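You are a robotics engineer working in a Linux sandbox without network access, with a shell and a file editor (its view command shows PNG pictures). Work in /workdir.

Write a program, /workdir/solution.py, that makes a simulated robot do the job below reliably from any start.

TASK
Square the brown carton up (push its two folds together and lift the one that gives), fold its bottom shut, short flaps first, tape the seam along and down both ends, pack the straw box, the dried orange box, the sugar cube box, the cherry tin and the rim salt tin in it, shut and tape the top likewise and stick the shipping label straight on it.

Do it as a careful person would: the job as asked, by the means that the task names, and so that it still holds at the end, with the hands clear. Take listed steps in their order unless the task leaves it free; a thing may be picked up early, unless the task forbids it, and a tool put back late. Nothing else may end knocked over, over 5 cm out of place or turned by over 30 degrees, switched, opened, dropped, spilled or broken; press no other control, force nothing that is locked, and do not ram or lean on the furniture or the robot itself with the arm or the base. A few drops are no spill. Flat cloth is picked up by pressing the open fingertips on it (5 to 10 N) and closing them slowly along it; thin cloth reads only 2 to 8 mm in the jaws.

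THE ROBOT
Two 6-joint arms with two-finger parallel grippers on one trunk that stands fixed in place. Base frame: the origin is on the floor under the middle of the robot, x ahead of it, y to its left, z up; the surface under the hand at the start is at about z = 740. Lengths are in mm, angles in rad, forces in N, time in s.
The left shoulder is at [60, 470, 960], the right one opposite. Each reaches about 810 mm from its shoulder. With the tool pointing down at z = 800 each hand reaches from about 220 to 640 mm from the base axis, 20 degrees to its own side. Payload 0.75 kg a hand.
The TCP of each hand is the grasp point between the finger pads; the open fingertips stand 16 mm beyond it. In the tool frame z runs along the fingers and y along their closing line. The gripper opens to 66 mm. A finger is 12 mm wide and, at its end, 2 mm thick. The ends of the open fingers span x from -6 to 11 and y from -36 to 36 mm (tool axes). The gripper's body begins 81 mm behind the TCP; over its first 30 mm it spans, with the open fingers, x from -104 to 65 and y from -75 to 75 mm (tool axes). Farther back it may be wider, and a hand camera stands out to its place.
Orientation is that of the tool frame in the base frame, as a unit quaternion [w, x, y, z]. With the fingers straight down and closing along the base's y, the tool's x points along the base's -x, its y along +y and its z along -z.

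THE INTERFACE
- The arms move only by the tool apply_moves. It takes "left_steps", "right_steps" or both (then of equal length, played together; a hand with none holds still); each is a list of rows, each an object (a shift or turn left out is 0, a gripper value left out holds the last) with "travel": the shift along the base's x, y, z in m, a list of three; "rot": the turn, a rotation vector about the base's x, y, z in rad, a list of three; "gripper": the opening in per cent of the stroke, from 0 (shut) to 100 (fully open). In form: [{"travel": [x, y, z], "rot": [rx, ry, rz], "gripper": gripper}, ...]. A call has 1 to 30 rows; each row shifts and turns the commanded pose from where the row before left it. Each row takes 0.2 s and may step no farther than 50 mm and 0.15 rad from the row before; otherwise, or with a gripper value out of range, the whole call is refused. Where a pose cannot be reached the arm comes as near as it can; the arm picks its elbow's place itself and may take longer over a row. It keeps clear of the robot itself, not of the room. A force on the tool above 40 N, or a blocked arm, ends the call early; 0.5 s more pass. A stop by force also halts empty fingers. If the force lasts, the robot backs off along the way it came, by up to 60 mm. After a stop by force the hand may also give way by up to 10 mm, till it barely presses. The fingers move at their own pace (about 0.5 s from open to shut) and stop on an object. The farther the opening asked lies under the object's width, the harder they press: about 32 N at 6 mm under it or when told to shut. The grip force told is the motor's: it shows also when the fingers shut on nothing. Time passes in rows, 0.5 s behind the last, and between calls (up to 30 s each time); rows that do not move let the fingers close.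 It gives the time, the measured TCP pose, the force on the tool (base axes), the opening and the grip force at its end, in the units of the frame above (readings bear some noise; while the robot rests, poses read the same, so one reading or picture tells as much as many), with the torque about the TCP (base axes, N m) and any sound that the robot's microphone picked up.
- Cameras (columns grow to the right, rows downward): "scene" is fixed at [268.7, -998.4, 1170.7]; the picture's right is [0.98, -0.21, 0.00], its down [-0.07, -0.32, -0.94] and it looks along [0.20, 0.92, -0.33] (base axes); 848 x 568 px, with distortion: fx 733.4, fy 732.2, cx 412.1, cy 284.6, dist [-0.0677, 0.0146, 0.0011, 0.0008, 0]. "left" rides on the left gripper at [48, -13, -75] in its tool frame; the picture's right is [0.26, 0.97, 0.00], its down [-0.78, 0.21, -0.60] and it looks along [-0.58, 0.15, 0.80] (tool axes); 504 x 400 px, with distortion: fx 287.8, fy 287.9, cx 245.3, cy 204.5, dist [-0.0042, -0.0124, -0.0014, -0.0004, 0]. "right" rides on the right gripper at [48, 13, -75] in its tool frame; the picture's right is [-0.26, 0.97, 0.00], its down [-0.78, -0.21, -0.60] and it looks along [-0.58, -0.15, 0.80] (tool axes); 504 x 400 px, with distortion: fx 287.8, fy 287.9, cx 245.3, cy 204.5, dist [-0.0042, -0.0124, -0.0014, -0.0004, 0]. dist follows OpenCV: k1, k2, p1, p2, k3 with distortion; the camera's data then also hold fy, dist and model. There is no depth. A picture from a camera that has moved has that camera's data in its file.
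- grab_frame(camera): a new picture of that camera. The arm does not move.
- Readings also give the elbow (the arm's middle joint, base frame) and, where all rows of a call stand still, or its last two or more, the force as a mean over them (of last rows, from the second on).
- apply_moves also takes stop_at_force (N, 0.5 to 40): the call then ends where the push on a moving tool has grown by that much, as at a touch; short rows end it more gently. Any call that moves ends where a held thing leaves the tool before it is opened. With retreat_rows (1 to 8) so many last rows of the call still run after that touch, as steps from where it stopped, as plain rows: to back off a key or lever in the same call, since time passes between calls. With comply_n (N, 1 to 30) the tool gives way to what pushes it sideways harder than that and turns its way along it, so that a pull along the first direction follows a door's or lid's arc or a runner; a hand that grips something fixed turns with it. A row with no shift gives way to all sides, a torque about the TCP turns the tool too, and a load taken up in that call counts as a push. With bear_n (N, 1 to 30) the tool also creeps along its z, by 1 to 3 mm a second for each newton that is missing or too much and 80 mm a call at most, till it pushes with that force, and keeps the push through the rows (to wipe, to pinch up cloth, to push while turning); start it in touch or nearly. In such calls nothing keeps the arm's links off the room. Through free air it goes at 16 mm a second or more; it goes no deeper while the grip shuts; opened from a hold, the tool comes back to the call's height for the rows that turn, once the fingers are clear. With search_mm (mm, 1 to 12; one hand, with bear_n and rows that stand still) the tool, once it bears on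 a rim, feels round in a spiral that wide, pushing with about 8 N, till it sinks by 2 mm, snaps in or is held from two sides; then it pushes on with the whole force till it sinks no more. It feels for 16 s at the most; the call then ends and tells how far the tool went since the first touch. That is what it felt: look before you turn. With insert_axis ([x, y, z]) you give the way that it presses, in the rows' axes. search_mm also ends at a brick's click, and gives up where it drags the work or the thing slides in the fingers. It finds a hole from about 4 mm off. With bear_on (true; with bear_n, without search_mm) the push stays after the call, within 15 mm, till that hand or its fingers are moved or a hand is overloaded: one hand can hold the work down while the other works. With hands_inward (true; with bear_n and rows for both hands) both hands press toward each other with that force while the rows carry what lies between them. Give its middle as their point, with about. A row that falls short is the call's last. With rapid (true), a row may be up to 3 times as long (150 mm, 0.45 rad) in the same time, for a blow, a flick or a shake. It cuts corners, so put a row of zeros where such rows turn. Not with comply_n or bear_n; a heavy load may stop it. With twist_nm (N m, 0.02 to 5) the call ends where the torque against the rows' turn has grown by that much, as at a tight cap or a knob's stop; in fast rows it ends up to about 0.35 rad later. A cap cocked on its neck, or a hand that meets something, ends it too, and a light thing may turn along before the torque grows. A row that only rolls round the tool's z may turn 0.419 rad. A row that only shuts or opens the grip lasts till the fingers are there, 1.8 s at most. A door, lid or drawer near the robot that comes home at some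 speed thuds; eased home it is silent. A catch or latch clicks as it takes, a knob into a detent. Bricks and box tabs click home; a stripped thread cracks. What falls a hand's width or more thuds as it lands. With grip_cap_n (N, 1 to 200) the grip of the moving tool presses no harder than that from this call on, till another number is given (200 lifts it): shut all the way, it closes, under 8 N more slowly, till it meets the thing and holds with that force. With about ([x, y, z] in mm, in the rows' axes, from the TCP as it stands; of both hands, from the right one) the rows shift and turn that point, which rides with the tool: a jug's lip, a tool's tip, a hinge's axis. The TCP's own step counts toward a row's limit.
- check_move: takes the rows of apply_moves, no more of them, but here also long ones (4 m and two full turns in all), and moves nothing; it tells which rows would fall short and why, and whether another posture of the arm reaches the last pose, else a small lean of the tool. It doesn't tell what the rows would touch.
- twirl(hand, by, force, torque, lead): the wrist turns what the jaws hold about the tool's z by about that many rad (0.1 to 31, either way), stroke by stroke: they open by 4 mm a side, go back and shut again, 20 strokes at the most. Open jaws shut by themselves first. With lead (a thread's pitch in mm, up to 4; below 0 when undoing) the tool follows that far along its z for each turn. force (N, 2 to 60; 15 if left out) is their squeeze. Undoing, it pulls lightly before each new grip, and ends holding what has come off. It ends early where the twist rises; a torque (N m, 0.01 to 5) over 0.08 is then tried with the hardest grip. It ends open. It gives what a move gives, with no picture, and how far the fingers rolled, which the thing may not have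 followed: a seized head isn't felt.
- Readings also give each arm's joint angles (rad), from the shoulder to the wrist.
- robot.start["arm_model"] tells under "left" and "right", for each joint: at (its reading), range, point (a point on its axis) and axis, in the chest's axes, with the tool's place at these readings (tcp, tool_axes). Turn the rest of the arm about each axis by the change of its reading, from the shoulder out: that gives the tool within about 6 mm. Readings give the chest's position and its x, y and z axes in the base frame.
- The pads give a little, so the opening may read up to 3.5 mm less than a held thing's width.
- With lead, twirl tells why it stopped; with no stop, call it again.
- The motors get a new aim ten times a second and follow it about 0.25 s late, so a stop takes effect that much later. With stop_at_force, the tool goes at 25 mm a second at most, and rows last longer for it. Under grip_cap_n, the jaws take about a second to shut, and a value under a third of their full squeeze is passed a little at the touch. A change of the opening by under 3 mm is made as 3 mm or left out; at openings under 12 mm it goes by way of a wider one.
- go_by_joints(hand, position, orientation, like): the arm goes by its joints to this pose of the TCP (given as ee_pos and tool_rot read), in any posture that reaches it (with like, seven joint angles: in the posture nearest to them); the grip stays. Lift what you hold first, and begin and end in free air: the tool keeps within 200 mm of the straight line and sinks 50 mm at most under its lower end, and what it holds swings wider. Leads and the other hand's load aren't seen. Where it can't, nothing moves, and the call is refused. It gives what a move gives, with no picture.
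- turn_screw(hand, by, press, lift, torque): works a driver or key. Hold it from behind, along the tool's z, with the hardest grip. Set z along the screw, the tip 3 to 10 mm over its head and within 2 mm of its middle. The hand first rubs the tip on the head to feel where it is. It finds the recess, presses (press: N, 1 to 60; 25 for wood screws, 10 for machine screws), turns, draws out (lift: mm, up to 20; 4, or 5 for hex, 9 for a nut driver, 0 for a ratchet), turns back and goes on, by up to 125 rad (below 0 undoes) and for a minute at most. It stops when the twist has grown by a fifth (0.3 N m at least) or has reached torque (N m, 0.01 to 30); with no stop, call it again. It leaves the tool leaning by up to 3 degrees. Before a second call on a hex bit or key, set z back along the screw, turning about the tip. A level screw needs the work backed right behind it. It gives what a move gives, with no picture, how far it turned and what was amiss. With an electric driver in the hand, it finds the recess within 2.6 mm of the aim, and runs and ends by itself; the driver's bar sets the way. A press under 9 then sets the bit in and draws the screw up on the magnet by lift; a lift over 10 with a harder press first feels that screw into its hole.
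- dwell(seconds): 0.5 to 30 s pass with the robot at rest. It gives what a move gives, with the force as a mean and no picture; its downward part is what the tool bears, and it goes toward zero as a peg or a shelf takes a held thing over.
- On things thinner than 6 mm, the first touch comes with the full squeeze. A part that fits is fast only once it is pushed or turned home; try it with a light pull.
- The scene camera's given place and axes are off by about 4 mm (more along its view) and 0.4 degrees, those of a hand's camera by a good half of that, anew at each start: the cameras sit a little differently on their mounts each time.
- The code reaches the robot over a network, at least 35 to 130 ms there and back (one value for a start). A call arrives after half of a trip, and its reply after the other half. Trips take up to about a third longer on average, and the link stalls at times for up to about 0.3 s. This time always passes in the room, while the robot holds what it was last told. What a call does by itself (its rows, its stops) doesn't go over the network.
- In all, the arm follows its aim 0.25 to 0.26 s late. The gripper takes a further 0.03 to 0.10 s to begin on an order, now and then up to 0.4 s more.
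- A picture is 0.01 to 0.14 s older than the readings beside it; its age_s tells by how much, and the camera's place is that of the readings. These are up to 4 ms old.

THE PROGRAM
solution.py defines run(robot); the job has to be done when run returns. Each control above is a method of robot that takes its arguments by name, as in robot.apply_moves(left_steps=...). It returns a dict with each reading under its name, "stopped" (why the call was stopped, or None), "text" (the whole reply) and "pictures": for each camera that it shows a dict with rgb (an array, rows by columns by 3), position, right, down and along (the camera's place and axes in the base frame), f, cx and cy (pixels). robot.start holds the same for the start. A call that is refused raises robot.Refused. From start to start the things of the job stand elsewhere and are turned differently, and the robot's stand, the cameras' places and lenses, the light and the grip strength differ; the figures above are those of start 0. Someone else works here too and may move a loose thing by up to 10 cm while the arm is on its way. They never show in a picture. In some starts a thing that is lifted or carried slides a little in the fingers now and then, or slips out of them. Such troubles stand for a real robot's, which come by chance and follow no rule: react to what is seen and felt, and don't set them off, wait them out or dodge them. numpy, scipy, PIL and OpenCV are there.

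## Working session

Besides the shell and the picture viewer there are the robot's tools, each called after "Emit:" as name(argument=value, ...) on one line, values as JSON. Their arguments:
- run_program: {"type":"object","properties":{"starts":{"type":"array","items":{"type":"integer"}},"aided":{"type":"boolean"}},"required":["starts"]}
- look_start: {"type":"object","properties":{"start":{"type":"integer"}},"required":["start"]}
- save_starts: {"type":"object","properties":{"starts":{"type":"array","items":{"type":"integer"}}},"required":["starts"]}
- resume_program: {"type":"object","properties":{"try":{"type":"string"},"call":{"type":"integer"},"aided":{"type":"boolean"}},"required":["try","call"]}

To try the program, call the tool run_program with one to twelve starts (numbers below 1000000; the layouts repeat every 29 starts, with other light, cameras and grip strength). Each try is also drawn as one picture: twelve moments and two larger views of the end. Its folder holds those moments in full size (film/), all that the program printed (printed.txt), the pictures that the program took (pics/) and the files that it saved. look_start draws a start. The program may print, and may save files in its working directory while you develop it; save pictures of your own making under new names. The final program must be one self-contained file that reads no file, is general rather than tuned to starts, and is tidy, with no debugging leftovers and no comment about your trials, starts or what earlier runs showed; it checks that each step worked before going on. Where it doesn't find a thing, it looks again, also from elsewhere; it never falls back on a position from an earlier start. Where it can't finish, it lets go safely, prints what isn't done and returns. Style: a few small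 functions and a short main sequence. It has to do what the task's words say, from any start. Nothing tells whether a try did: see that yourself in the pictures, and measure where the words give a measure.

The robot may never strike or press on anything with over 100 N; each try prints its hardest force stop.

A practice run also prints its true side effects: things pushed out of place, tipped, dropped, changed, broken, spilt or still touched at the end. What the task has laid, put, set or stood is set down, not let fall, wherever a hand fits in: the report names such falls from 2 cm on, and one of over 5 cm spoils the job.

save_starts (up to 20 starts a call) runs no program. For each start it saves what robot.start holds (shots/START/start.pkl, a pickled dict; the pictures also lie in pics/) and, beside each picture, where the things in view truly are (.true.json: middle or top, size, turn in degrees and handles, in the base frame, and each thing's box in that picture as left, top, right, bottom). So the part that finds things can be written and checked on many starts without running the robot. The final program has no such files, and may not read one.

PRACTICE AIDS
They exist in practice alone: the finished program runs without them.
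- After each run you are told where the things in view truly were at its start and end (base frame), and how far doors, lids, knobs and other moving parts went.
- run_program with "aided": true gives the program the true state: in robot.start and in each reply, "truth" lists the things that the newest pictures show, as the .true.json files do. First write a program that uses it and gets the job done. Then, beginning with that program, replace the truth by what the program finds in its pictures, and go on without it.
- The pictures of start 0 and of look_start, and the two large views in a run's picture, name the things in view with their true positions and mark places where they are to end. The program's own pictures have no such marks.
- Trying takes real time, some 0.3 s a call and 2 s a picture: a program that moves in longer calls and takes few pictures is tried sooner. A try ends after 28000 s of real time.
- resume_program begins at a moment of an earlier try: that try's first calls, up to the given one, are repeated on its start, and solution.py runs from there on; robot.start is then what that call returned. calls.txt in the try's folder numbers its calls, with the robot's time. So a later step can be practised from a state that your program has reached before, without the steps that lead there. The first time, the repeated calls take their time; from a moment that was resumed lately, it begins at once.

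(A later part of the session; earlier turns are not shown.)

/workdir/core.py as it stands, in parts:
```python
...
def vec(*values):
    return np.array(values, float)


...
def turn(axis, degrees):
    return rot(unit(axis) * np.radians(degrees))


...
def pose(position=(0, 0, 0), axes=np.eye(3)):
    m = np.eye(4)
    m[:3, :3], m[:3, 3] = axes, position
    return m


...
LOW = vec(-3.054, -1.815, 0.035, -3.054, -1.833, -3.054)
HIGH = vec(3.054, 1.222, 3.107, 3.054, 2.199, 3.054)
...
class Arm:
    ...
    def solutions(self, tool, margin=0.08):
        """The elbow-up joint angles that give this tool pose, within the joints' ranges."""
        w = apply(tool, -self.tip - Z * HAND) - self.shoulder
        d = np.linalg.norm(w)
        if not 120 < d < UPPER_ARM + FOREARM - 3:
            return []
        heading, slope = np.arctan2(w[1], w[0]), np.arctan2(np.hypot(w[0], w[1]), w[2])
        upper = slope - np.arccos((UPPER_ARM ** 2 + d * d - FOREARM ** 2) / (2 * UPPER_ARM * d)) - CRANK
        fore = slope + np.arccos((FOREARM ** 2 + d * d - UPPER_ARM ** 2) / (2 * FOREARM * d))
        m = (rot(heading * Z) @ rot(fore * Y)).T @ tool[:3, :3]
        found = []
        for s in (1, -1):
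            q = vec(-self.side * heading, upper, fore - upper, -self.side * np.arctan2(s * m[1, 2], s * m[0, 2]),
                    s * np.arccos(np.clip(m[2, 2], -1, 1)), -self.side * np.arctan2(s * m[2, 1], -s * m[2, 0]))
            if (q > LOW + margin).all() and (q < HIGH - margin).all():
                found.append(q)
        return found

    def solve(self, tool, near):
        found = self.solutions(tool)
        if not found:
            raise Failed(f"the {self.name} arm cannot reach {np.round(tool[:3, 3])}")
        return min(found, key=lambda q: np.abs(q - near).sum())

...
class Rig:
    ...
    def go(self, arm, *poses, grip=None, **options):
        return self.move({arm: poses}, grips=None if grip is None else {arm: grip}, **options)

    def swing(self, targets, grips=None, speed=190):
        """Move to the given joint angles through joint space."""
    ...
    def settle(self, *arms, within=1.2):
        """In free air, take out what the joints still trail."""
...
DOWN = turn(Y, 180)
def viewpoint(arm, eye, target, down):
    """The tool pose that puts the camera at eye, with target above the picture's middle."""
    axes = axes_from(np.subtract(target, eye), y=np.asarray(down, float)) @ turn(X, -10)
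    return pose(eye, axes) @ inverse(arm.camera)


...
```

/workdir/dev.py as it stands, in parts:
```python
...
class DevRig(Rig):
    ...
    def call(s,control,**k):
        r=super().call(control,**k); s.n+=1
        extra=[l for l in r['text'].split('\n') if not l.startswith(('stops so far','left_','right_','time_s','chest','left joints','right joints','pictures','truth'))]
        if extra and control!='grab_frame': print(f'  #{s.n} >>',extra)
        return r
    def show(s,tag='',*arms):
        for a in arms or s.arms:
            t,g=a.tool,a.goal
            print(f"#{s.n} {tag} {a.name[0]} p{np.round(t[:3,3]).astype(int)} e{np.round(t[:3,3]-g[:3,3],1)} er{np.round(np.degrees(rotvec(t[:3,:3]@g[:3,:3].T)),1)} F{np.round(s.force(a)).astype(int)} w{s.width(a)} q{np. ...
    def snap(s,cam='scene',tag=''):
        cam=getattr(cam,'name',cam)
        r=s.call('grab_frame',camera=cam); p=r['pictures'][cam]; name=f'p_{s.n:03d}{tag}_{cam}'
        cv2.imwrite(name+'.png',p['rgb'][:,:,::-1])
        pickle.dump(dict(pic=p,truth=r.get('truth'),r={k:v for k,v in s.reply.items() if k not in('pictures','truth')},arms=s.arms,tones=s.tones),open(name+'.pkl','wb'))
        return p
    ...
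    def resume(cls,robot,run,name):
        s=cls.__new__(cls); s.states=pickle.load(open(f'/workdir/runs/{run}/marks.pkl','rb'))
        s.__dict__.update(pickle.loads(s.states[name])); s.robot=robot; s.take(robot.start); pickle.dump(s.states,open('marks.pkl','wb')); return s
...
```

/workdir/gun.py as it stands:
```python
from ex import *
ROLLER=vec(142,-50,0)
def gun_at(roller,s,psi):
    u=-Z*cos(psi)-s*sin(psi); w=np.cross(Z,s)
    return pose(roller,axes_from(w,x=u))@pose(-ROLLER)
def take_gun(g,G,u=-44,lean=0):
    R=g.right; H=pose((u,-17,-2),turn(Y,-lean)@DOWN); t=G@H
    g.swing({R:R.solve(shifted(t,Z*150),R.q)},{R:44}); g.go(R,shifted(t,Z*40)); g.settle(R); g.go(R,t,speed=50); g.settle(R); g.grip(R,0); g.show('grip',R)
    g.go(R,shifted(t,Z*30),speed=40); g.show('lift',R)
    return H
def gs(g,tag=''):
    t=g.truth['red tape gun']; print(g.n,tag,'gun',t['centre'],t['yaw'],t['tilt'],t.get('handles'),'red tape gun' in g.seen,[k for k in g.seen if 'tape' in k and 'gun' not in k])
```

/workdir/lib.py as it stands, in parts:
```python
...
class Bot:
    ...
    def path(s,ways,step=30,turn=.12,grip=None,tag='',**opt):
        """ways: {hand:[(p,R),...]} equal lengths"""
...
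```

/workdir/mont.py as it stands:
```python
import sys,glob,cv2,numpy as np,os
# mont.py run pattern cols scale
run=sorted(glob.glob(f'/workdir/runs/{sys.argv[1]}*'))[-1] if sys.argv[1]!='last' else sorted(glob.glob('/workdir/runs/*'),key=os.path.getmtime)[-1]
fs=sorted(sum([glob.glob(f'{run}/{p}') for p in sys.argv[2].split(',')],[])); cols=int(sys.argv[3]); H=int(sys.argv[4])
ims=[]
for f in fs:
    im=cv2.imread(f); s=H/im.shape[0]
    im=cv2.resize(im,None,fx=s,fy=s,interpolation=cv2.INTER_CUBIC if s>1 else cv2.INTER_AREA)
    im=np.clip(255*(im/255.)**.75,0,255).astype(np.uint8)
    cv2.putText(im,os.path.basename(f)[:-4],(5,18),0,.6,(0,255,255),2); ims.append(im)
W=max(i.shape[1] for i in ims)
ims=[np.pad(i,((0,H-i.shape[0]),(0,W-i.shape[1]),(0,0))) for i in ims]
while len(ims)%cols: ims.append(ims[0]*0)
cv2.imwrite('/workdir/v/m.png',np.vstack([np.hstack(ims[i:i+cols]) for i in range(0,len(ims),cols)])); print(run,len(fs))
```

Emit:
resume_program(try="012_start0", call=44, aided=true)

```text
start 0: the program ran to its end; ended at 134 s after 29 calls; force stops 0; side effects: kit gun is still touched; picture: runs/023_start0/film.png
truly, at the start (base frame, mm): brown carton middle [475.0, 35.0, 742.0], turned -90.0 degrees; straw box middle [310.0, 156.0, 753.0], turned -89.0 degrees; brown carton inside top [430.0, 35.0, 828.0], turned -90.0 degrees; dried orange box middle [402.0, 339.0, 757.0], turned -90.0 degrees; sugar cube box middle [507.0, 465.0, 755.0], turned -127.0 degrees; cherry tin middle [587.0, 300.0, 760.0], turned 159.0 degrees; rim salt tin middle [646.0, 207.0, 754.0], turned -94.0 degrees; shipping label middle [565.0, -505.0, 815.0], turned -90.0 degrees; brown carton left bottom flap middle [385.0, 70.0, 749.0],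 turned to 0.0 degrees (shut 90.0, open 0.0); brown carton left wall middle [475.0, 70.0, 749.0], turned to 2.0 degrees (shut 90.0, open 0.0); brown carton front bottom flap middle [381.0, 35.0, 742.0], turned to 0.0 degrees (shut 90.0, open 0.0); brown carton back bottom flap middle [381.0, -135.0, 752.0], turned to 0.0 degrees (shut 90.0, open 0.0); brown carton right bottom flap middle [385.0, -170.0, 745.0], turned to -0.0 degrees (shut 90.0, open 0.0); brown carton left top flap middle [565.0, 70.0, 749.0], turned to 0.0 degrees (shut 90.0, open 0.0); brown carton back wall middle [475.0, -135.0, 752.0], turned to 178.0 degrees (shut 90.0, open 0.0); brown carton front top flap middle [569.0, 35.0, 742.0], turned to 0.0 degrees (shut 90.0, open 0.0)
truly, at the end (base frame, mm): straw box middle [310.0, 156.0, 753.0], turned -89.0 degrees; brown carton inside top [430.0, 35.0, 828.0], turned -90.0 degrees; dried orange box middle [402.0, 339.0, 757.0], turned -90.0 degrees; cherry tin middle [587.0, 300.0, 760.0], turned 159.0 degrees; rim salt tin middle [646.0, 207.0, 754.0], turned -94.0 degrees; shipping label middle [565.0, -505.0, 815.0], turned -90.0 degrees; red tape gun middle [389.0, -112.0, 939.0], turned 16.0 degrees; brown carton left wall middle [475.0, 70.0, 749.0], turned to 2.0 degrees (shut 90.0, open 0.0); brown carton left bottom flap middle [385.0, 70.0, 749.0], turned to 0.0 degrees (shut 90.0, open 0.0); brown carton left top flap middle [565.0, 70.0, 749.0], turned to 0.0 degrees (shut 90.0, open 0.0); brown carton front bottom flap middle [381.0, 35.0, 742.0], turned to 0.0 degrees (shut 90.0, open 0.0); brown carton front top flap middle [569.0, 35.0, 742.0], turned to 0.0 degrees (shut 90.0, open 0.0); brown carton back bottom flap middle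 [381.0, -135.0, 752.0], turned to 0.0 degrees (shut 90.0, open 0.0); brown carton back wall middle [475.0, -135.0, 752.0], turned to 178.0 degrees (shut 90.0, open 0.0); brown carton right bottom flap middle [385.0, -170.0, 745.0], turned to 0.0 degrees (shut 90.0, open 0.0); brown carton back top flap middle [569.0, -135.0, 752.0], turned to 0.0 degrees (shut 90.0, open 0.0)
truly, parts that move: brown carton left bottom flap turns from 90 (shut) to 0 (open) degrees: 0 at the start, 0 to 0 on the way, 0 at the end; brown carton left wall turns from 90 (shut) to 0 (open) degrees: 2 at the start, 2 to 2 on the way, 2 at the end; brown carton front bottom flap turns from 90 (shut) to 0 (open) degrees: 0 at the start, 0 to 0 on the way, 0 at the end; brown carton back bottom flap turns from 90 (shut) to 0 (open) degrees: 0 at the start, 0 to 0 on the way, 0 at the end; brown carton right bottom flap turns from 90 (shut) to 0 (open) degrees: -0 at the start, -0 to -0 on the way, 0 at the end; brown carton left top flap turns from 90 (shut) to 0 (open) degrees: 0 at the start, 0 to 0 on the way, 0 at the end; brown carton back wall turns from 90 (shut) to 0 (open) degrees: 178 at the start, 178 to 178 on the way, 178 at the end; brown carton front top flap turns from 90 (shut) to 0 (open) degrees: 0 at the start, 0 to 0 on the way, 0 at the end
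#49 grip r p[ 475 -386  766] e[-0.8 -0.3 -1.3] er[-0.2 -0.  -0. ] F[4 1 8] w21.8 q[0.2 0.6 1.8 0.  0.8 0.1]
#50 lift r p[ 473 -387  791] e[-3.1 -0.8 -5.6] er[-0.4  1.2 -0.3] F[ -2  -2 -10] w21.8 q[0.2 0.5 1.8 0.  0.9 0.1]
51 lifted gun [512.0, -364.0, 788.0] 4.0 7 [[421.0, -388.0, 799.0]] True []
#52 up r p[ 474 -386  990] e[-1.6  0.2 -6.7] er[-0.5  1.2 -0.3] F[  0   0 -10] w21.8 q[0.2 0.2 1.5 0.  1.5 0.1]
53  gun [514.0, -363.0, 985.0] 4.0 9 [[423.0, -387.0, 1000.0]] True []
#55 upright r p[ 444 -119 1022] e[-1.2 -0.7 -5.8] er[-0.7  1.1  0.3] F[2 0 1] w21.8 q[0.4 0.4 1.8 1.8 1.3 0.3]
56  gun [477.0, -112.0, 989.0] 16.0 96 [[418.0, -125.0, 1062.0]] True []
#59 settled r p[ 445 -117 1027] e[-1.   1.3 -0.2] er[0.1 0.2 0.4] F[  0   1 -11] w21.8 q[0.4 0.4 1.8 1.9 1.3 0.3]
== mark gun at call 59
#61 z775 r p[ 443 -117  952] e[-2.8  0.6 -1.1] er[0.1 0.9 0.4] F[1 0 0] w21.8 q[0.4 0.6 1.8 1.9 1.4 0.1]
#62 z768 r p[ 444 -117  945] e[-2.   0.5 -0.8] er[0.2 0.6 0.1] F[-4  0  2] w21.8 q[0.4 0.6 1.8 1.9 1.4 0.1]
#63 z762 r p[ 443 -118  944] e[-2.2  0.5  4.1] er[ 0.7 -0.4  0.1] F[-7 -4  6] w21.8 q[0.4 0.6 1.8 1.9 1.4 0.1]
#64 z757 r p[ 444 -117  942] e[-1.7  0.8  7.6] er[ 0.8 -1.1  0.3] F[-8 -3  7] w21.8 q[0.4 0.6 1.8 1.9 1.4 0.1]
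65  gun [478.0, -110.0, 912.0] 18.0 98 [[416.0, -125.0, 983.0]] True []
#66 x500 r p[ 436 -119  942] e[ 0.7 -0.9  5.4] er[ 0.7 -1.1  0.2] F[ 9  1 -6] w21.8 q[0.4 0.6 1.9 1.9 1.4 0.1]
#67 x480 r p[ 417 -119  943] e[ 1.8 -0.6  6.4] er[ 0.6 -1.4  0.1] F[ 9  4 -5] w21.8 q[0.4 0.6 1.9 2.  1.4 0. ]
#68 x440 r p[ 377 -118  942] e[ 1.5 -0.2  5.5] er[ 0.7 -1.7  0. ] F[ 8  2 -4] w21.8 q[ 0.4  0.5  2.1  2.   1.4 -0.1]
70  gun [412.0, -111.0, 912.0] 17.0 98 [[349.0, -126.0, 982.0]] True []
#71 raise r p[ 356 -118  972] e[ 0.6 -0.1 -6. ] er[-0.4  1.3 -0.1] F[  8   2 -10] w21.8 q[0.5 0.4 2.2 2.  1.3 0. ]
73  gun [389.0, -112.0, 939.0] 16.0 97 [[329.0, -125.0, 1012.0]] True []
```

```bash
cd /workdir; python3 mont.py 023 'p_*left.png,p_056*.png,p_070*.png,p_073*.png' 3 380
```

```text
/workdir/runs/023_start0 6
```

View /workdir/v/m.png

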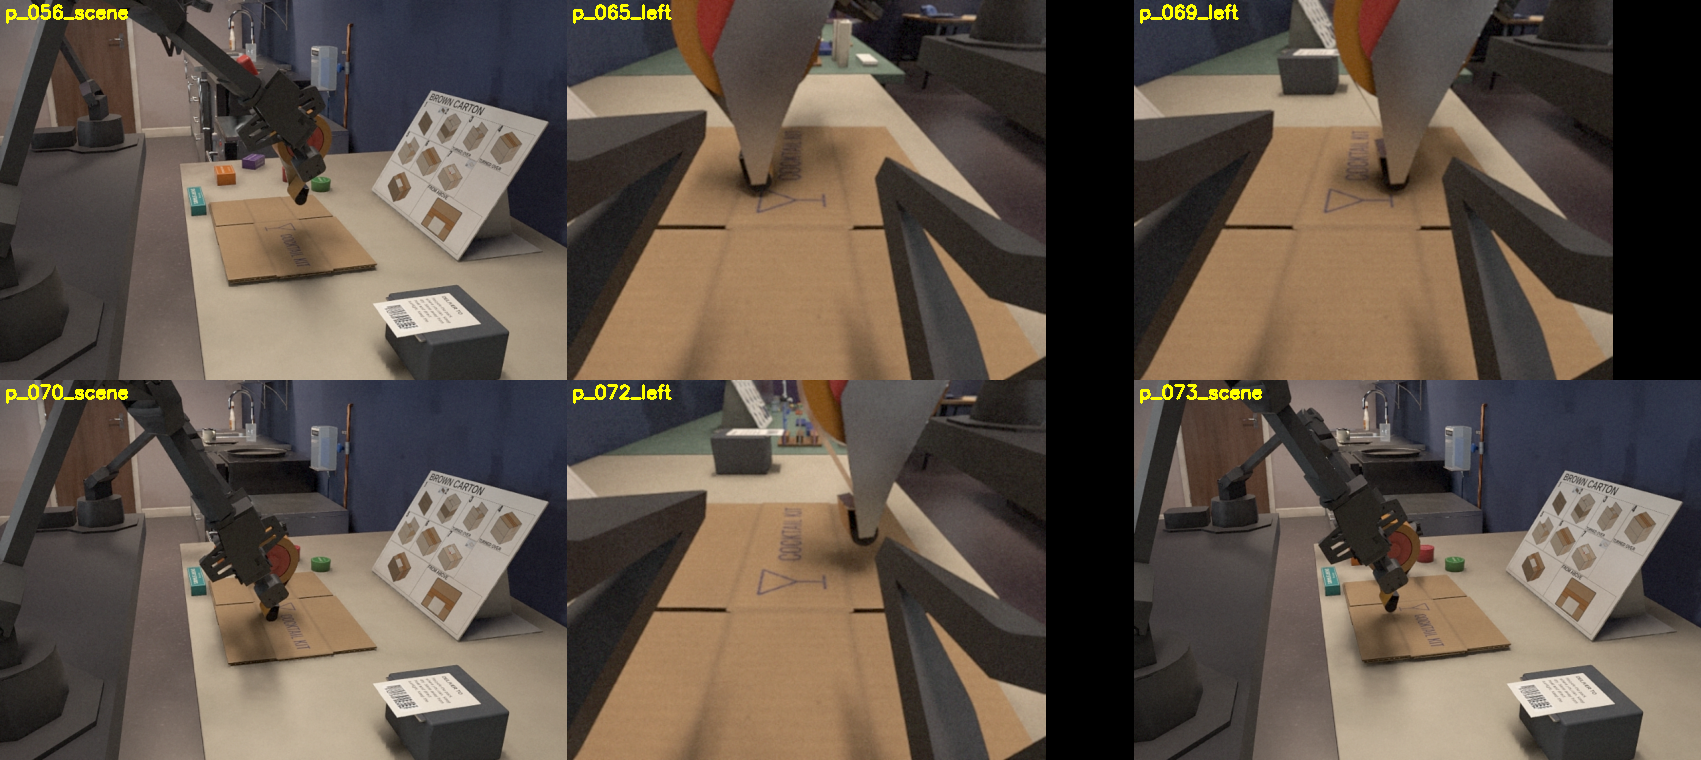

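```bash
cd /workdir; cat > solution.py <<'E'
import sys; sys.path.insert(0,'/workdir')
from gun import *
def run(robot):
    g=DevRig.resume(robot,'023_start0','gun'); L,R=g.arms; H=g.mem['H']
    r=vec(450,-30,900)
    for s,psi in((-X,30),(turn(Z,-50)@-X,30),(turn(Z,-50)@-X,-30),(turn(Z,40)@-X,30),(turn(Z,40)@-X,80)):
        try:
            g.go(R,gun_at(r,s,psi)@H,speed=90)
            t=viewpoint(L,r+vec(0,165,10),r+vec(0,15,-15),-Z); g.swing({L:L.solve(t,L.q)}); g.snap(L)
        except Failed as e: print(e)
E
```

```text
(no output)
```

Emit:
resume_program(try="023_start0", call=59, aided=true)

```text
start 0: the program ran to its end; ended at 139 s after 12 calls; force stops 0; side effects: kit gun is still touched; kit carton left is still touched; picture: runs/024_start0/film.png
truly, at the start (base frame, mm): brown carton middle [475.0, 35.0, 742.0], turned -90.0 degrees; straw box middle [310.0, 156.0, 753.0], turned -89.0 degrees; brown carton inside top [430.0, 35.0, 828.0], turned -90.0 degrees; dried orange box middle [402.0, 339.0, 757.0], turned -90.0 degrees; sugar cube box middle [507.0, 465.0, 755.0], turned -127.0 degrees; cherry tin middle [587.0, 300.0, 760.0], turned 159.0 degrees; rim salt tin middle [646.0, 207.0, 754.0], turned -94.0 degrees; shipping label middle [565.0, -505.0, 815.0], turned -90.0 degrees; brown carton left bottom flap middle [385.0, 70.0, 749.0], turned to 0.0 degrees (shut 90.0, open 0.0); brown carton left wall middle [475.0, 70.0, 749.0], turned to 2.0 degrees (shut 90.0, open 0.0); brown carton front bottom flap middle [381.0, 35.0, 742.0], turned to 0.0 degrees (shut 90.0, open 0.0); brown carton back bottom flap middle [381.0, -135.0, 752.0], turned to 0.0 degrees (shut 90.0, open 0.0); brown carton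 right bottom flap middle [385.0, -170.0, 745.0], turned to -0.0 degrees (shut 90.0, open 0.0); brown carton left top flap middle [565.0, 70.0, 749.0], turned to 0.0 degrees (shut 90.0, open 0.0); brown carton back wall middle [475.0, -135.0, 752.0], turned to 178.0 degrees (shut 90.0, open 0.0); brown carton front top flap middle [569.0, 35.0, 742.0], turned to 0.0 degrees (shut 90.0, open 0.0)
truly, at the end (base frame, mm): straw box middle [310.0, 156.0, 753.0], turned -89.0 degrees; brown carton inside top [431.0, 33.0, 828.0], turned -90.0 degrees; dried orange box middle [402.0, 339.0, 757.0], turned -90.0 degrees; cherry tin middle [587.0, 300.0, 760.0], turned 159.0 degrees; rim salt tin middle [646.0, 207.0, 754.0], turned -94.0 degrees; shipping label middle [565.0, -505.0, 815.0], turned -90.0 degrees; red tape gun middle [333.0, -120.0, 970.0], turned 57.0 degrees; brown carton left wall middle [476.0, 68.0, 749.0], turned to 2.0 degrees (shut 90.0, open 0.0); brown carton left bottom flap middle [386.0, 68.0, 749.0], turned to 0.0 degrees (shut 90.0, open 0.0); brown carton front bottom flap middle [382.0, 33.0, 742.0], turned to 0.0 degrees (shut 90.0, open 0.0); brown carton left top flap middle [566.0, 68.0, 749.0], turned to 0.0 degrees (shut 90.0, open 0.0); brown carton front top flap middle [570.0, 33.0, 742.0], turned to 0.0 degrees (shut 90.0, open 0.0); brown carton back bottom flap middle [382.0, -137.0, 752.0], turned to 0.0 degrees (shut 90.0, open 0.0); brown carton right bottom flap middle [385.0, -172.0, 745.0], turned to -0.0 degrees (shut 90.0, open 0.0); brown carton back wall middle [475.0, -137.0, 752.0], turned to 178.0 degrees (shut 90.0, open 0.0); brown carton back top flap middle [569.0, -137.0, 752.0], turned to 0.0 degrees (shut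 90.0, open 0.0)
truly, parts that move: brown carton left bottom flap turns from 90 (shut) to 0 (open) degrees: 0 at the start, 0 to 0 on the way, 0 at the end; brown carton left wall turns from 90 (shut) to 0 (open) degrees: 2 at the start, 2 to 2 on the way, 2 at the end; brown carton front bottom flap turns from 90 (shut) to 0 (open) degrees: 0 at the start, 0 to 0 on the way, 0 at the end; brown carton back bottom flap turns from 90 (shut) to 0 (open) degrees: 0 at the start, 0 to 0 on the way, 0 at the end; brown carton right bottom flap turns from 90 (shut) to 0 (open) degrees: -0 at the start, -0 to -0 on the way, -0 at the end; brown carton left top flap turns from 90 (shut) to 0 (open) degrees: 0 at the start, 0 to 0 on the way, 0 at the end; brown carton back wall turns from 90 (shut) to 0 (open) degrees: 178 at the start, 178 to 178 on the way, 178 at the end; brown carton front top flap turns from 90 (shut) to 0 (open) degrees: 0 at the start, 0 to 0 on the way, 0 at the end
  #63 >> ['right hand out of reach, approached as far as the arm can: row 11 (row 11: joint 4 at its end (1 is at the shoulder); short by 3.0 mm and 0.017 rad)']
the right arm cannot reach [ 488.  -72. 1056.]
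```

```bash
cd /workdir; python3 mont.py 024 'p_*left.png' 2 560
```

```text
/workdir/runs/024_start0 4
```

View /workdir/v/m.png

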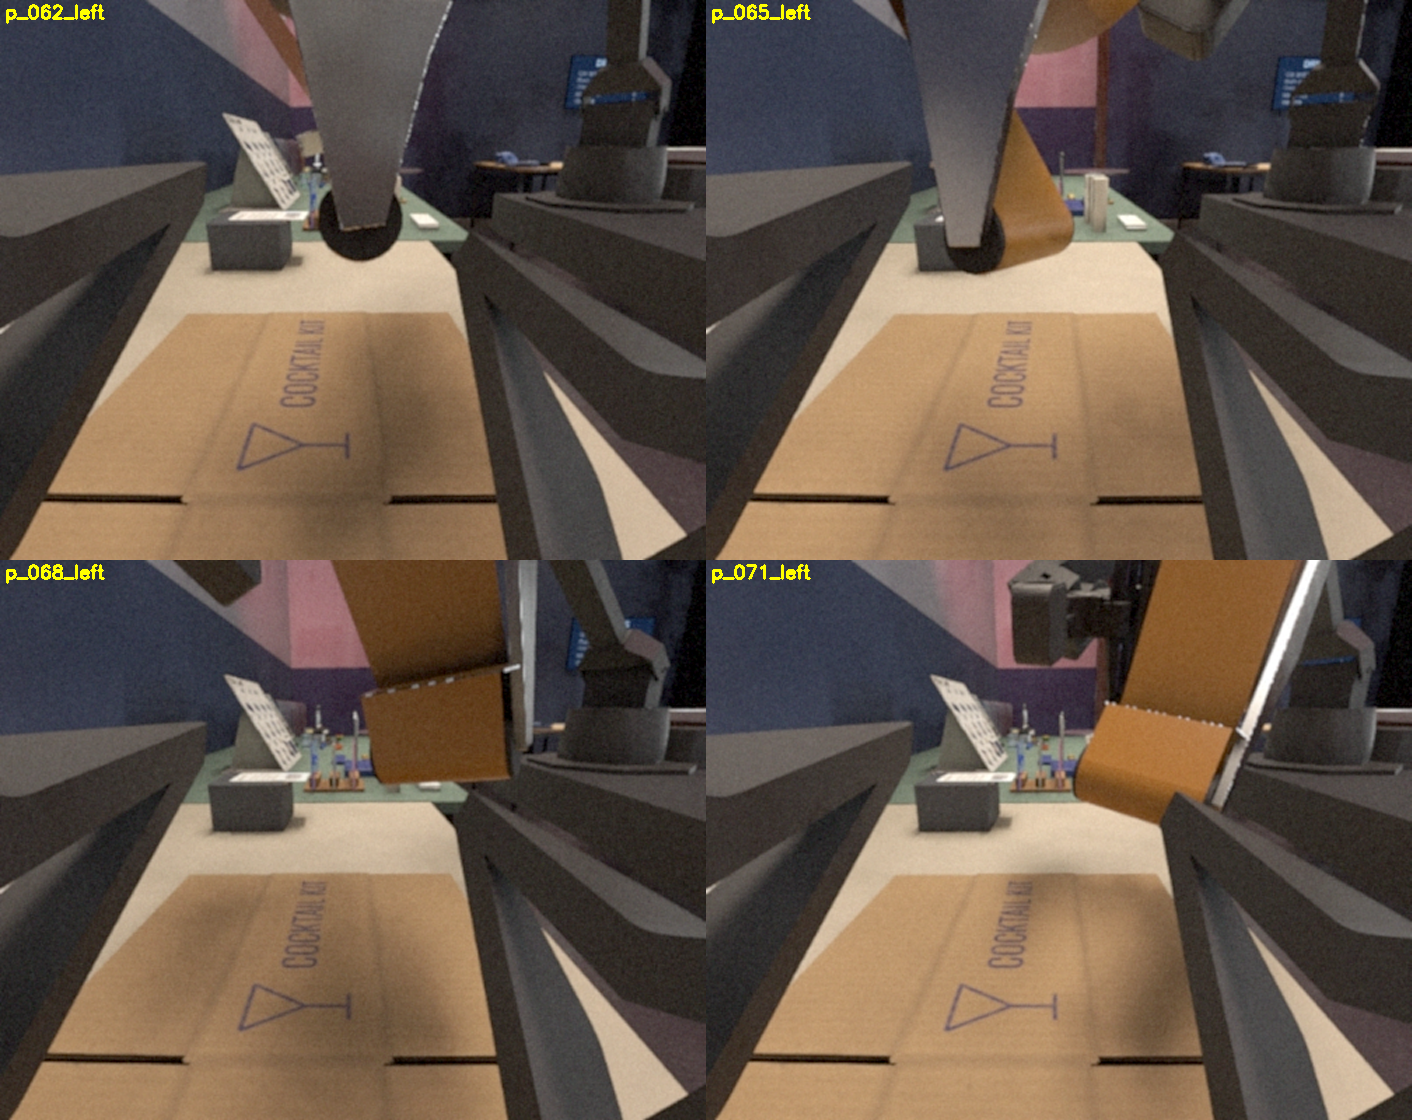

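```bash
cd /workdir; python3 - <<'E'
s=open('core.py').read()
s=s.replace("if (q > LOW + margin).all() and (q < HIGH - margin).all():","if (q - self.offset > LOW + margin).all() and (q - self.offset < HIGH - margin).all():")
open('core.py','w').write(s)
E
cat > solution.py <<'E'
import sys; sys.path.insert(0,'/workdir')
from gun import *
def run(robot):
    g=DevRig.resume(robot,'023_start0','gun'); L,R=g.arms
    H=pose((-44,-17,-2),turn(Y,-8)@DOWN)
    s=-X; P=lambda x,z,psi:gun_at(vec(x,-120,z),s,psi)@H
    t=viewpoint(L,(480,90,900),(480,-120,750),-Z); g.swing({L:L.solve(t,L.q)})
    g.go(R,P(520,790,30)); g.settle(R); gs(g)
    for z in(768,762,756): g.go(R,P(520,z,30),speed=30); g.show(f'z{z}',R)
    g.go(R,P(470,756,30),speed=30); g.show('x',R)
    g.snap(L); gs(g)
    g.go(R,P(470,748,30),P(430,748,30),speed=30); g.show('x',R)
    g.snap(L); gs(g)
    g.go(R,P(410,800,30),speed=30); g.show('raise',R); g.snap(L); g.snap(); gs(g); print(g.seen)
E
```

```text
(no output)
```

Emit:
resume_program(try="023_start0", call=59, aided=true)

```text
start 0: the program ran to its end; ended at 133 s after 12 calls; force stops 0; side effects: kit gun is still touched; kit carton left is still touched; picture: runs/025_start0/film.png
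truly, at the start (base frame, mm): brown carton middle [475.0, 35.0, 742.0], turned -90.0 degrees; straw box middle [310.0, 156.0, 753.0], turned -89.0 degrees; brown carton inside top [430.0, 35.0, 828.0], turned -90.0 degrees; dried orange box middle [402.0, 339.0, 757.0], turned -90.0 degrees; sugar cube box middle [507.0, 465.0, 755.0], turned -127.0 degrees; cherry tin middle [587.0, 300.0, 760.0], turned 159.0 degrees; rim salt tin middle [646.0, 207.0, 754.0], turned -94.0 degrees; shipping label middle [565.0, -505.0, 815.0], turned -90.0 degrees; brown carton left bottom flap middle [385.0, 70.0, 749.0], turned to 0.0 degrees (shut 90.0, open 0.0); brown carton left wall middle [475.0, 70.0, 749.0], turned to 2.0 degrees (shut 90.0, open 0.0); brown carton front bottom flap middle [381.0, 35.0, 742.0], turned to 0.0 degrees (shut 90.0, open 0.0); brown carton back bottom flap middle [381.0, -135.0, 752.0], turned to 0.0 degrees (shut 90.0, open 0.0); brown carton right bottom flap middle [385.0, -170.0, 745.0], turned to -0.0 degrees (shut 90.0, open 0.0); brown carton left top flap middle [565.0, 70.0, 749.0], turned to 0.0 degrees (shut 90.0, open 0.0); brown carton back wall middle [475.0, -135.0, 752.0], turned to 178.0 degrees (shut 90.0, open 0.0); brown carton front top flap middle [569.0, 35.0, 742.0], turned to 0.0 degrees (shut 90.0, open 0.0)
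truly, at the end (base frame, mm): straw box middle [310.0, 156.0, 753.0], turned -89.0 degrees; brown carton inside top [431.0, 35.0, 828.0], turned -90.0 degrees; dried orange box middle [402.0, 339.0, 757.0], turned -90.0 degrees; sugar cube box middle [507.0, 465.0, 755.0], turned -127.0 degrees; cherry tin middle [587.0, 300.0, 760.0], turned 159.0 degrees; rim salt tin middle [646.0, 207.0, 754.0], turned -94.0 degrees; shipping label middle [565.0, -505.0, 815.0], turned -90.0 degrees; red tape gun middle [378.0, -120.0, 939.0], turned -3.0 degrees; brown carton left wall middle [475.0, 70.0, 749.0], turned to 2.0 degrees (shut 90.0, open 0.0); brown carton front top flap middle [569.0, 35.0, 742.0], turned to 0.1 degrees (shut 90.0, open 0.0); brown carton left top flap middle [565.0, 70.0, 749.0], turned to 0.0 degrees (shut 90.0, open 0.0); brown carton front bottom flap middle [381.0, 35.0, 742.0], turned to 0.1 degrees (shut 90.0, open 0.0); brown carton left bottom flap middle [385.0, 70.0, 749.0], turned to 0.0 degrees (shut 90.0, open 0.0); brown carton back wall middle [475.0, -135.0, 752.0], turned to 178.0 degrees (shut 90.0, open 0.0); brown carton back top flap middle [569.0, -135.0, 752.0], turned to 0.0 degrees (shut 90.0, open 0.0); brown carton back bottom flap middle [381.0, -135.0, 752.0], turned to 0.0 degrees (shut 90.0, open 0.0)
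truly, parts that move: brown carton left bottom flap turns from 90 (shut) to 0 (open) degrees: 0 at the start, 0 to 0 on the way, 0 at the end; brown carton left wall turns from 90 (shut) to 0 (open) degrees: 2 at the start, 2 to 2 on the way, 2 at the end; brown carton front bottom flap turns from 90 (shut) to 0 (open) degrees: 0 at the start, 0 to 0.1 on the way, 0.1 at the end; brown carton back bottom flap turns from 90 (shut) to 0 (open) degrees: 0 at the start, 0 to 0 on the way, 0 at the end; brown carton right bottom flap turns from 90 (shut) to 0 (open) degrees: -0 at the start, -0 to -0 on the way, -0 at the end; brown carton left top flap turns from 90 (shut) to 0 (open) degrees: 0 at the start, 0 to 0 on the way, 0 at the end; brown carton back wall turns from 90 (shut) to 0 (open) degrees: 178 at the start, 178 to 178 on the way, 178 at the end; brown carton front top flap turns from 90 (shut) to 0 (open) degrees: 0 at the start, 0 to 0.1 on the way, 0.1 at the end
61  gun [489.0, -118.0, 936.0] 1.0 90 [[428.0, -119.0, 1009.0]] True []
#62 z768 r p[ 454 -117  945] e[-1.9  0.8 -0.3] er[-0.   0.5  0.4] F[3 1 0] w21.8 q[0.4 0.5 1.8 1.9 1.2 0.2]
#63 z762 r p[ 455 -117  944] e[-1.   1.   3.9] er[ 0.5 -0.6  0.3] F[-2 -1  5] w21.8 q[0.4 0.5 1.8 1.9 1.2 0.2]
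#64 z756 r p[ 455 -117  943] e[-0.9  1.2  9. ] er[ 1.  -1.7  0.4] F[-3 -2  7] w21.8 q[0.4 0.6 1.8 1.9 1.2 0.1]
#65 x r p[ 406 -118  942] e[ 0.9 -0.4  8.7] er[ 1.1 -2.2  0. ] F[ 9  3 -2] w21.8 q[0.4 0.5 2.  2.  1.2 0. ]
66  gun [442.0, -118.0, 912.0] 2.0 91 [[377.0, -120.0, 982.0]] True []
#67 x r p[ 368 -119  939] e[ 2.4 -0.6 13.1] er[ 1.3 -3.5 -0.1] F[8 2 1] w21.8 q[ 0.5  0.4  2.2  2.1  1.2 -0.1]
68  gun [404.0, -119.0, 911.0] 1.0 90 [[337.0, -119.0, 978.0]] True []
#69 raise r p[ 345 -118  971] e[-0.9 -0.4 -6.9] er[-0.6  1.1  0.1] F[  8   4 -11] w21.8 q[0.5 0.2 2.2 2.  1.1 0.1]
71  gun [378.0, -120.0, 939.0] -3.0 88 [[318.0, -118.0, 1012.0]] True []
['straw box', 'brown carton inside', 'dried orange box', 'cherry tin', 'rim salt tin', 'shipping label', 'red tape gun', 'brown carton left wall', 'brown carton front top flap', 'brown carton left top flap', 'brown carton front bottom flap', 'brown carton left bottom flap', 'brown carton back wall', 'brown carton back top flap', 'brown carton back bottom flap', 'brown carton right wall']
```

```bash
cd /workdir; python3 mont.py 025 'p_*.png' 4 300
```

```text
/workdir/runs/025_start0 4
```

View /workdir/v/m.png

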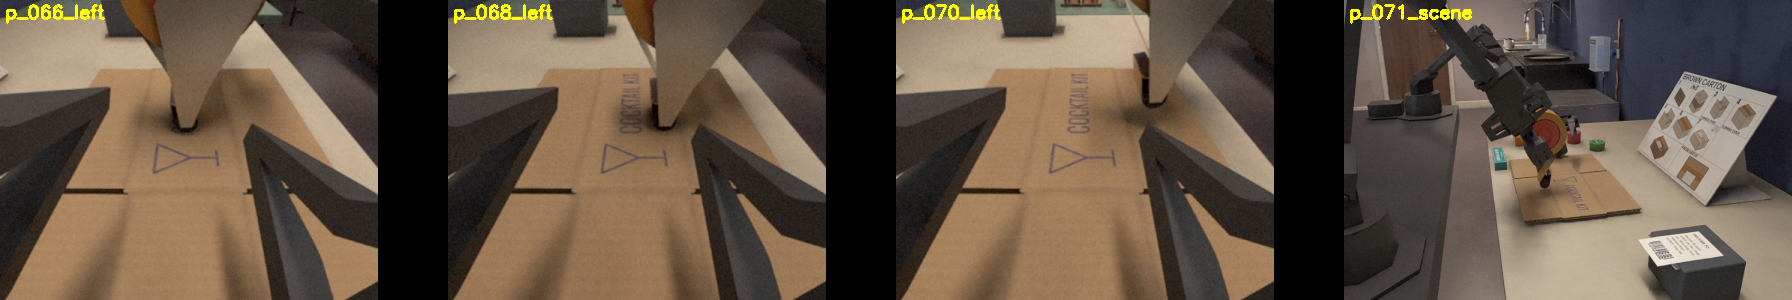

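```bash
cd /workdir; cat > solution.py <<'E'
import sys; sys.path.insert(0,'/workdir')
from gun import *
def run(robot):
    g=DevRig.resume(robot,'023_start0','gun'); L,R=g.arms
    H=pose((-44,-17,-2),turn(Y,-8)@DOWN)
    s=-X; P=lambda x,z,psi:gun_at(vec(x,-150,z),s,psi)@H
    t=viewpoint(L,(480,70,900),(470,-150,750),-Z); g.swing({L:L.solve(t,L.q)})
    for psi,x0,x1 in((0,480,440),(-20,460,420),(-36,440,400),(55,500,460),(20,440,480)):
        try:
            g.go(R,P(x0,790,psi)); g.settle(R)
            g.go(R,P(x0,755,psi),speed=30); g.call('dwell',seconds=2); g.show(f'psi{psi}',R)
            g.go(R,P(x1,755,psi),speed=30); g.show('x',R)
            g.go(R,P(x1,795,psi),speed=30); g.show('raise',R); g.snap(L); gs(g)
        except Failed as e: print(e)
E
```

```text
(no output)
```

Emit:
resume_program(try="023_start0", call=59, aided=true)

```text
start 0: the program ran to its end; ended at 183 s after 39 calls; force stops 0; side effects: kit gun is still touched; kit carton left is still touched; picture: runs/026_start0/film.png
truly, at the start (base frame, mm): brown carton middle [475.0, 35.0, 742.0], turned -90.0 degrees; straw box middle [310.0, 156.0, 753.0], turned -89.0 degrees; brown carton inside top [430.0, 35.0, 828.0], turned -90.0 degrees; dried orange box middle [402.0, 339.0, 757.0], turned -90.0 degrees; sugar cube box middle [507.0, 465.0, 755.0], turned -127.0 degrees; cherry tin middle [587.0, 300.0, 760.0], turned 159.0 degrees; rim salt tin middle [646.0, 207.0, 754.0], turned -94.0 degrees; shipping label middle [565.0, -505.0, 815.0], turned -90.0 degrees; brown carton left bottom flap middle [385.0, 70.0, 749.0], turned to 0.0 degrees (shut 90.0, open 0.0); brown carton left wall middle [475.0, 70.0, 749.0], turned to 2.0 degrees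 (shut 90.0, open 0.0); brown carton front bottom flap middle [381.0, 35.0, 742.0], turned to 0.0 degrees (shut 90.0, open 0.0); brown carton back bottom flap middle [381.0, -135.0, 752.0], turned to 0.0 degrees (shut 90.0, open 0.0); brown carton right bottom flap middle [385.0, -170.0, 745.0], turned to -0.0 degrees (shut 90.0, open 0.0); brown carton left top flap middle [565.0, 70.0, 749.0], turned to 0.0 degrees (shut 90.0, open 0.0); brown carton back wall middle [475.0, -135.0, 752.0], turned to 178.0 degrees (shut 90.0, open 0.0); brown carton front top flap middle [569.0, 35.0, 742.0], turned to 0.0 degrees (shut 90.0, open 0.0)
truly, at the end (base frame, mm): straw box middle [310.0, 156.0, 753.0], turned -89.0 degrees; brown carton inside top [431.0, 34.0, 828.0], turned -90.0 degrees; dried orange box middle [402.0, 339.0, 757.0], turned -90.0 degrees; cherry tin middle [587.0, 300.0, 760.0], turned 159.0 degrees; rim salt tin middle [646.0, 207.0, 754.0], turned -94.0 degrees; shipping label middle [565.0, -505.0, 815.0], turned -90.0 degrees; red tape gun middle [472.0, -152.0, 942.0], turned -9.0 degrees; brown carton left wall middle [476.0, 69.0, 749.0], turned to 2.0 degrees (shut 90.0, open 0.0); brown carton front top flap middle [570.0, 33.0, 742.0], turned to 0.0 degrees (shut 90.0, open 0.0); brown carton front bottom flap middle [382.0, 34.0, 742.0], turned to 0.1 degrees (shut 90.0, open 0.0); brown carton left top flap middle [566.0, 68.0, 749.0], turned to 0.0 degrees (shut 90.0, open 0.0); brown carton left bottom flap middle [386.0, 70.0, 749.0], turned to 0.0 degrees (shut 90.0, open 0.0); brown carton back wall middle [475.0, -136.0, 752.0], turned to 178.0 degrees (shut 90.0, open 0.0); brown carton back top flap middle [568.0, -137.0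, 752.0], turned to 0.0 degrees (shut 90.0, open 0.0); brown carton back bottom flap middle [381.0, -135.0, 751.0], turned to 0.3 degrees (shut 90.0, open 0.0); brown carton right wall middle [474.0, -171.0, 745.0], turned to 2.0 degrees (shut 90.0, open 0.0)
truly, parts that move: brown carton left bottom flap turns from 90 (shut) to 0 (open) degrees: 0 at the start, 0 to 0 on the way, 0 at the end; brown carton left wall turns from 90 (shut) to 0 (open) degrees: 2 at the start, 2 to 2 on the way, 2 at the end; brown carton front bottom flap turns from 90 (shut) to 0 (open) degrees: 0 at the start, 0 to 0.1 on the way, 0.1 at the end; brown carton back bottom flap turns from 90 (shut) to 0 (open) degrees: 0 at the start, 0 to 0.4 on the way, 0.3 at the end; brown carton right bottom flap turns from 90 (shut) to 0 (open) degrees: -0 at the start, -0 to -0 on the way, 0 at the end; brown carton left top flap turns from 90 (shut) to 0 (open) degrees: 0 at the start, 0 to 0 on the way, 0 at the end; brown carton back wall turns from 90 (shut) to 0 (open) degrees: 178 at the start, 178 to 178 on the way, 178 at the end; brown carton front top flap turns from 90 (shut) to 0 (open) degrees: 0 at the start, 0 to 0 on the way, 0 at the end
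#66 psi0 r p[ 513 -147  951] e[ 0.1  1.3 10.5] er[ 1.3  0.2 -0.7] F[ 0 -1  8] w21.8 q[0.2 0.7 1.6 1.7 1.3 0.9]
#67 x r p[ 476 -148  953] e[ 2.7  0.4 12.3] er[ 1.1 -0.7 -0.5] F[10  2 -2] w21.8 q[0.3 0.6 1.8 1.7 1.3 0.8]
#68 raise r p[ 471 -148  975] e[-1.5  0.4 -5.8] er[-0.1  0.8 -0.3] F[ 0  0 -9] w21.8 q[0.3 0.5 1.8 1.7 1.3 0.9]
69  gun [484.0, -149.0, 929.0] -157.0 89 [[468.0, -148.0, 1023.0]] True []
#74 psi-20 r p[ 558 -149  928] e[ 2.9 -1.1  9.6] er[ 0.8  0.3 -0.5] F[-8 -2  4] w21.8 q[0.2 0.9 1.3 1.6 1.4 1.3]
#75 x r p[ 517 -148  926] e[ 2.6 -0.4  7.1] er[ 0.7  1.1 -0.6] F[12  2 -4] w21.8 q[0.2 0.7 1.5 1.7 1.3 1.2]
#76 raise r p[ 513 -149  951] e[-1.7 -0.5 -7.5] er[-0.3  0.9  0.1] F[ -1  -1 -11] w21.8 q[0.2 0.7 1.5 1.6 1.3 1.3]
77  gun [507.0, -150.0, 902.0] -177.0 89 [[526.0, -148.0, 995.0]] True []
#81 psi-36 r p[ 579 -150  893] e[ 3.5 -2.   6.6] er[ 0.6  1.1 -0.4] F[-11  -3   4] w21.8 q[0.2 1.  1.1 1.6 1.4 1.7]
#82 x r p[ 539 -149  892] e[ 3.5 -1.5  6. ] er[ 0.5  1.1 -0.9] F[13  2 -6] w21.8 q[0.2 0.9 1.3 1.7 1.4 1.5]
#83 raise r p[ 534 -148  920] e[-2.3  0.4 -5.6] er[-0.1 -0.  -0.1] F[ 13   3 -10] w21.8 q[0.2 0.8 1.4 1.6 1.4 1.6]
84  gun [516.0, -150.0, 874.0] -178.0 89 [[559.0, -148.0, 959.0]] True []
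#88 psi55 r p[ 368 -147  896] e[1.8 1.2 6.9] er[ 0.9 -2.1 -0.1] F[-4 -2  4] w21.8 q[ 0.4  0.5  2.2  2.1  1.4 -0.7]
#89 x r p[ 328 -148  894] e[1.8 0.  5.3] er[ 0.5 -2.1 -0.1] F[ 7  2 -8] w21.8 q[ 0.4  0.5  2.4  2.2  1.4 -0.8]
#90 raise r p[ 326 -149  925] e[-0.9 -1.1 -3.9] er[-0.2  1.3 -0.3] F[  6   3 -12] w21.8 q[ 0.4  0.4  2.4  2.1  1.3 -0.6]
91  gun [365.0, -152.0, 913.0] -4.0 88 [[280.0, -147.0, 955.0]] True []
#95 psi20 r p[ 408 -147  949] e[1.1 1.2 7.6] er[ 0.9 -1.1 -0.1] F[0 0 6] w21.8 q[0.3 0.4 2.1 1.9 1.3 0.2]
#96 x r p[ 447 -147  949] e[-0.2  0.8  8.3] er[ 1.  -0.5  0. ] F[-9 -2  6] w21.8 q[0.3 0.5 1.9 1.8 1.3 0.3]
#97 raise r p[ 447 -149  976] e[-0.6 -0.8 -5.2] er[-0.3  1.   0.1] F[ -1   0 -10] w21.8 q[0.3 0.4 1.9 1.8 1.2 0.5]
98  gun [472.0, -152.0, 942.0] -9.0 87 [[426.0, -147.0, 1025.0]] True []
```

```bash
cd /workdir; python3 mont.py 026 'p_*.png' 5 280
```

```text
/workdir/runs/026_start0 5
```

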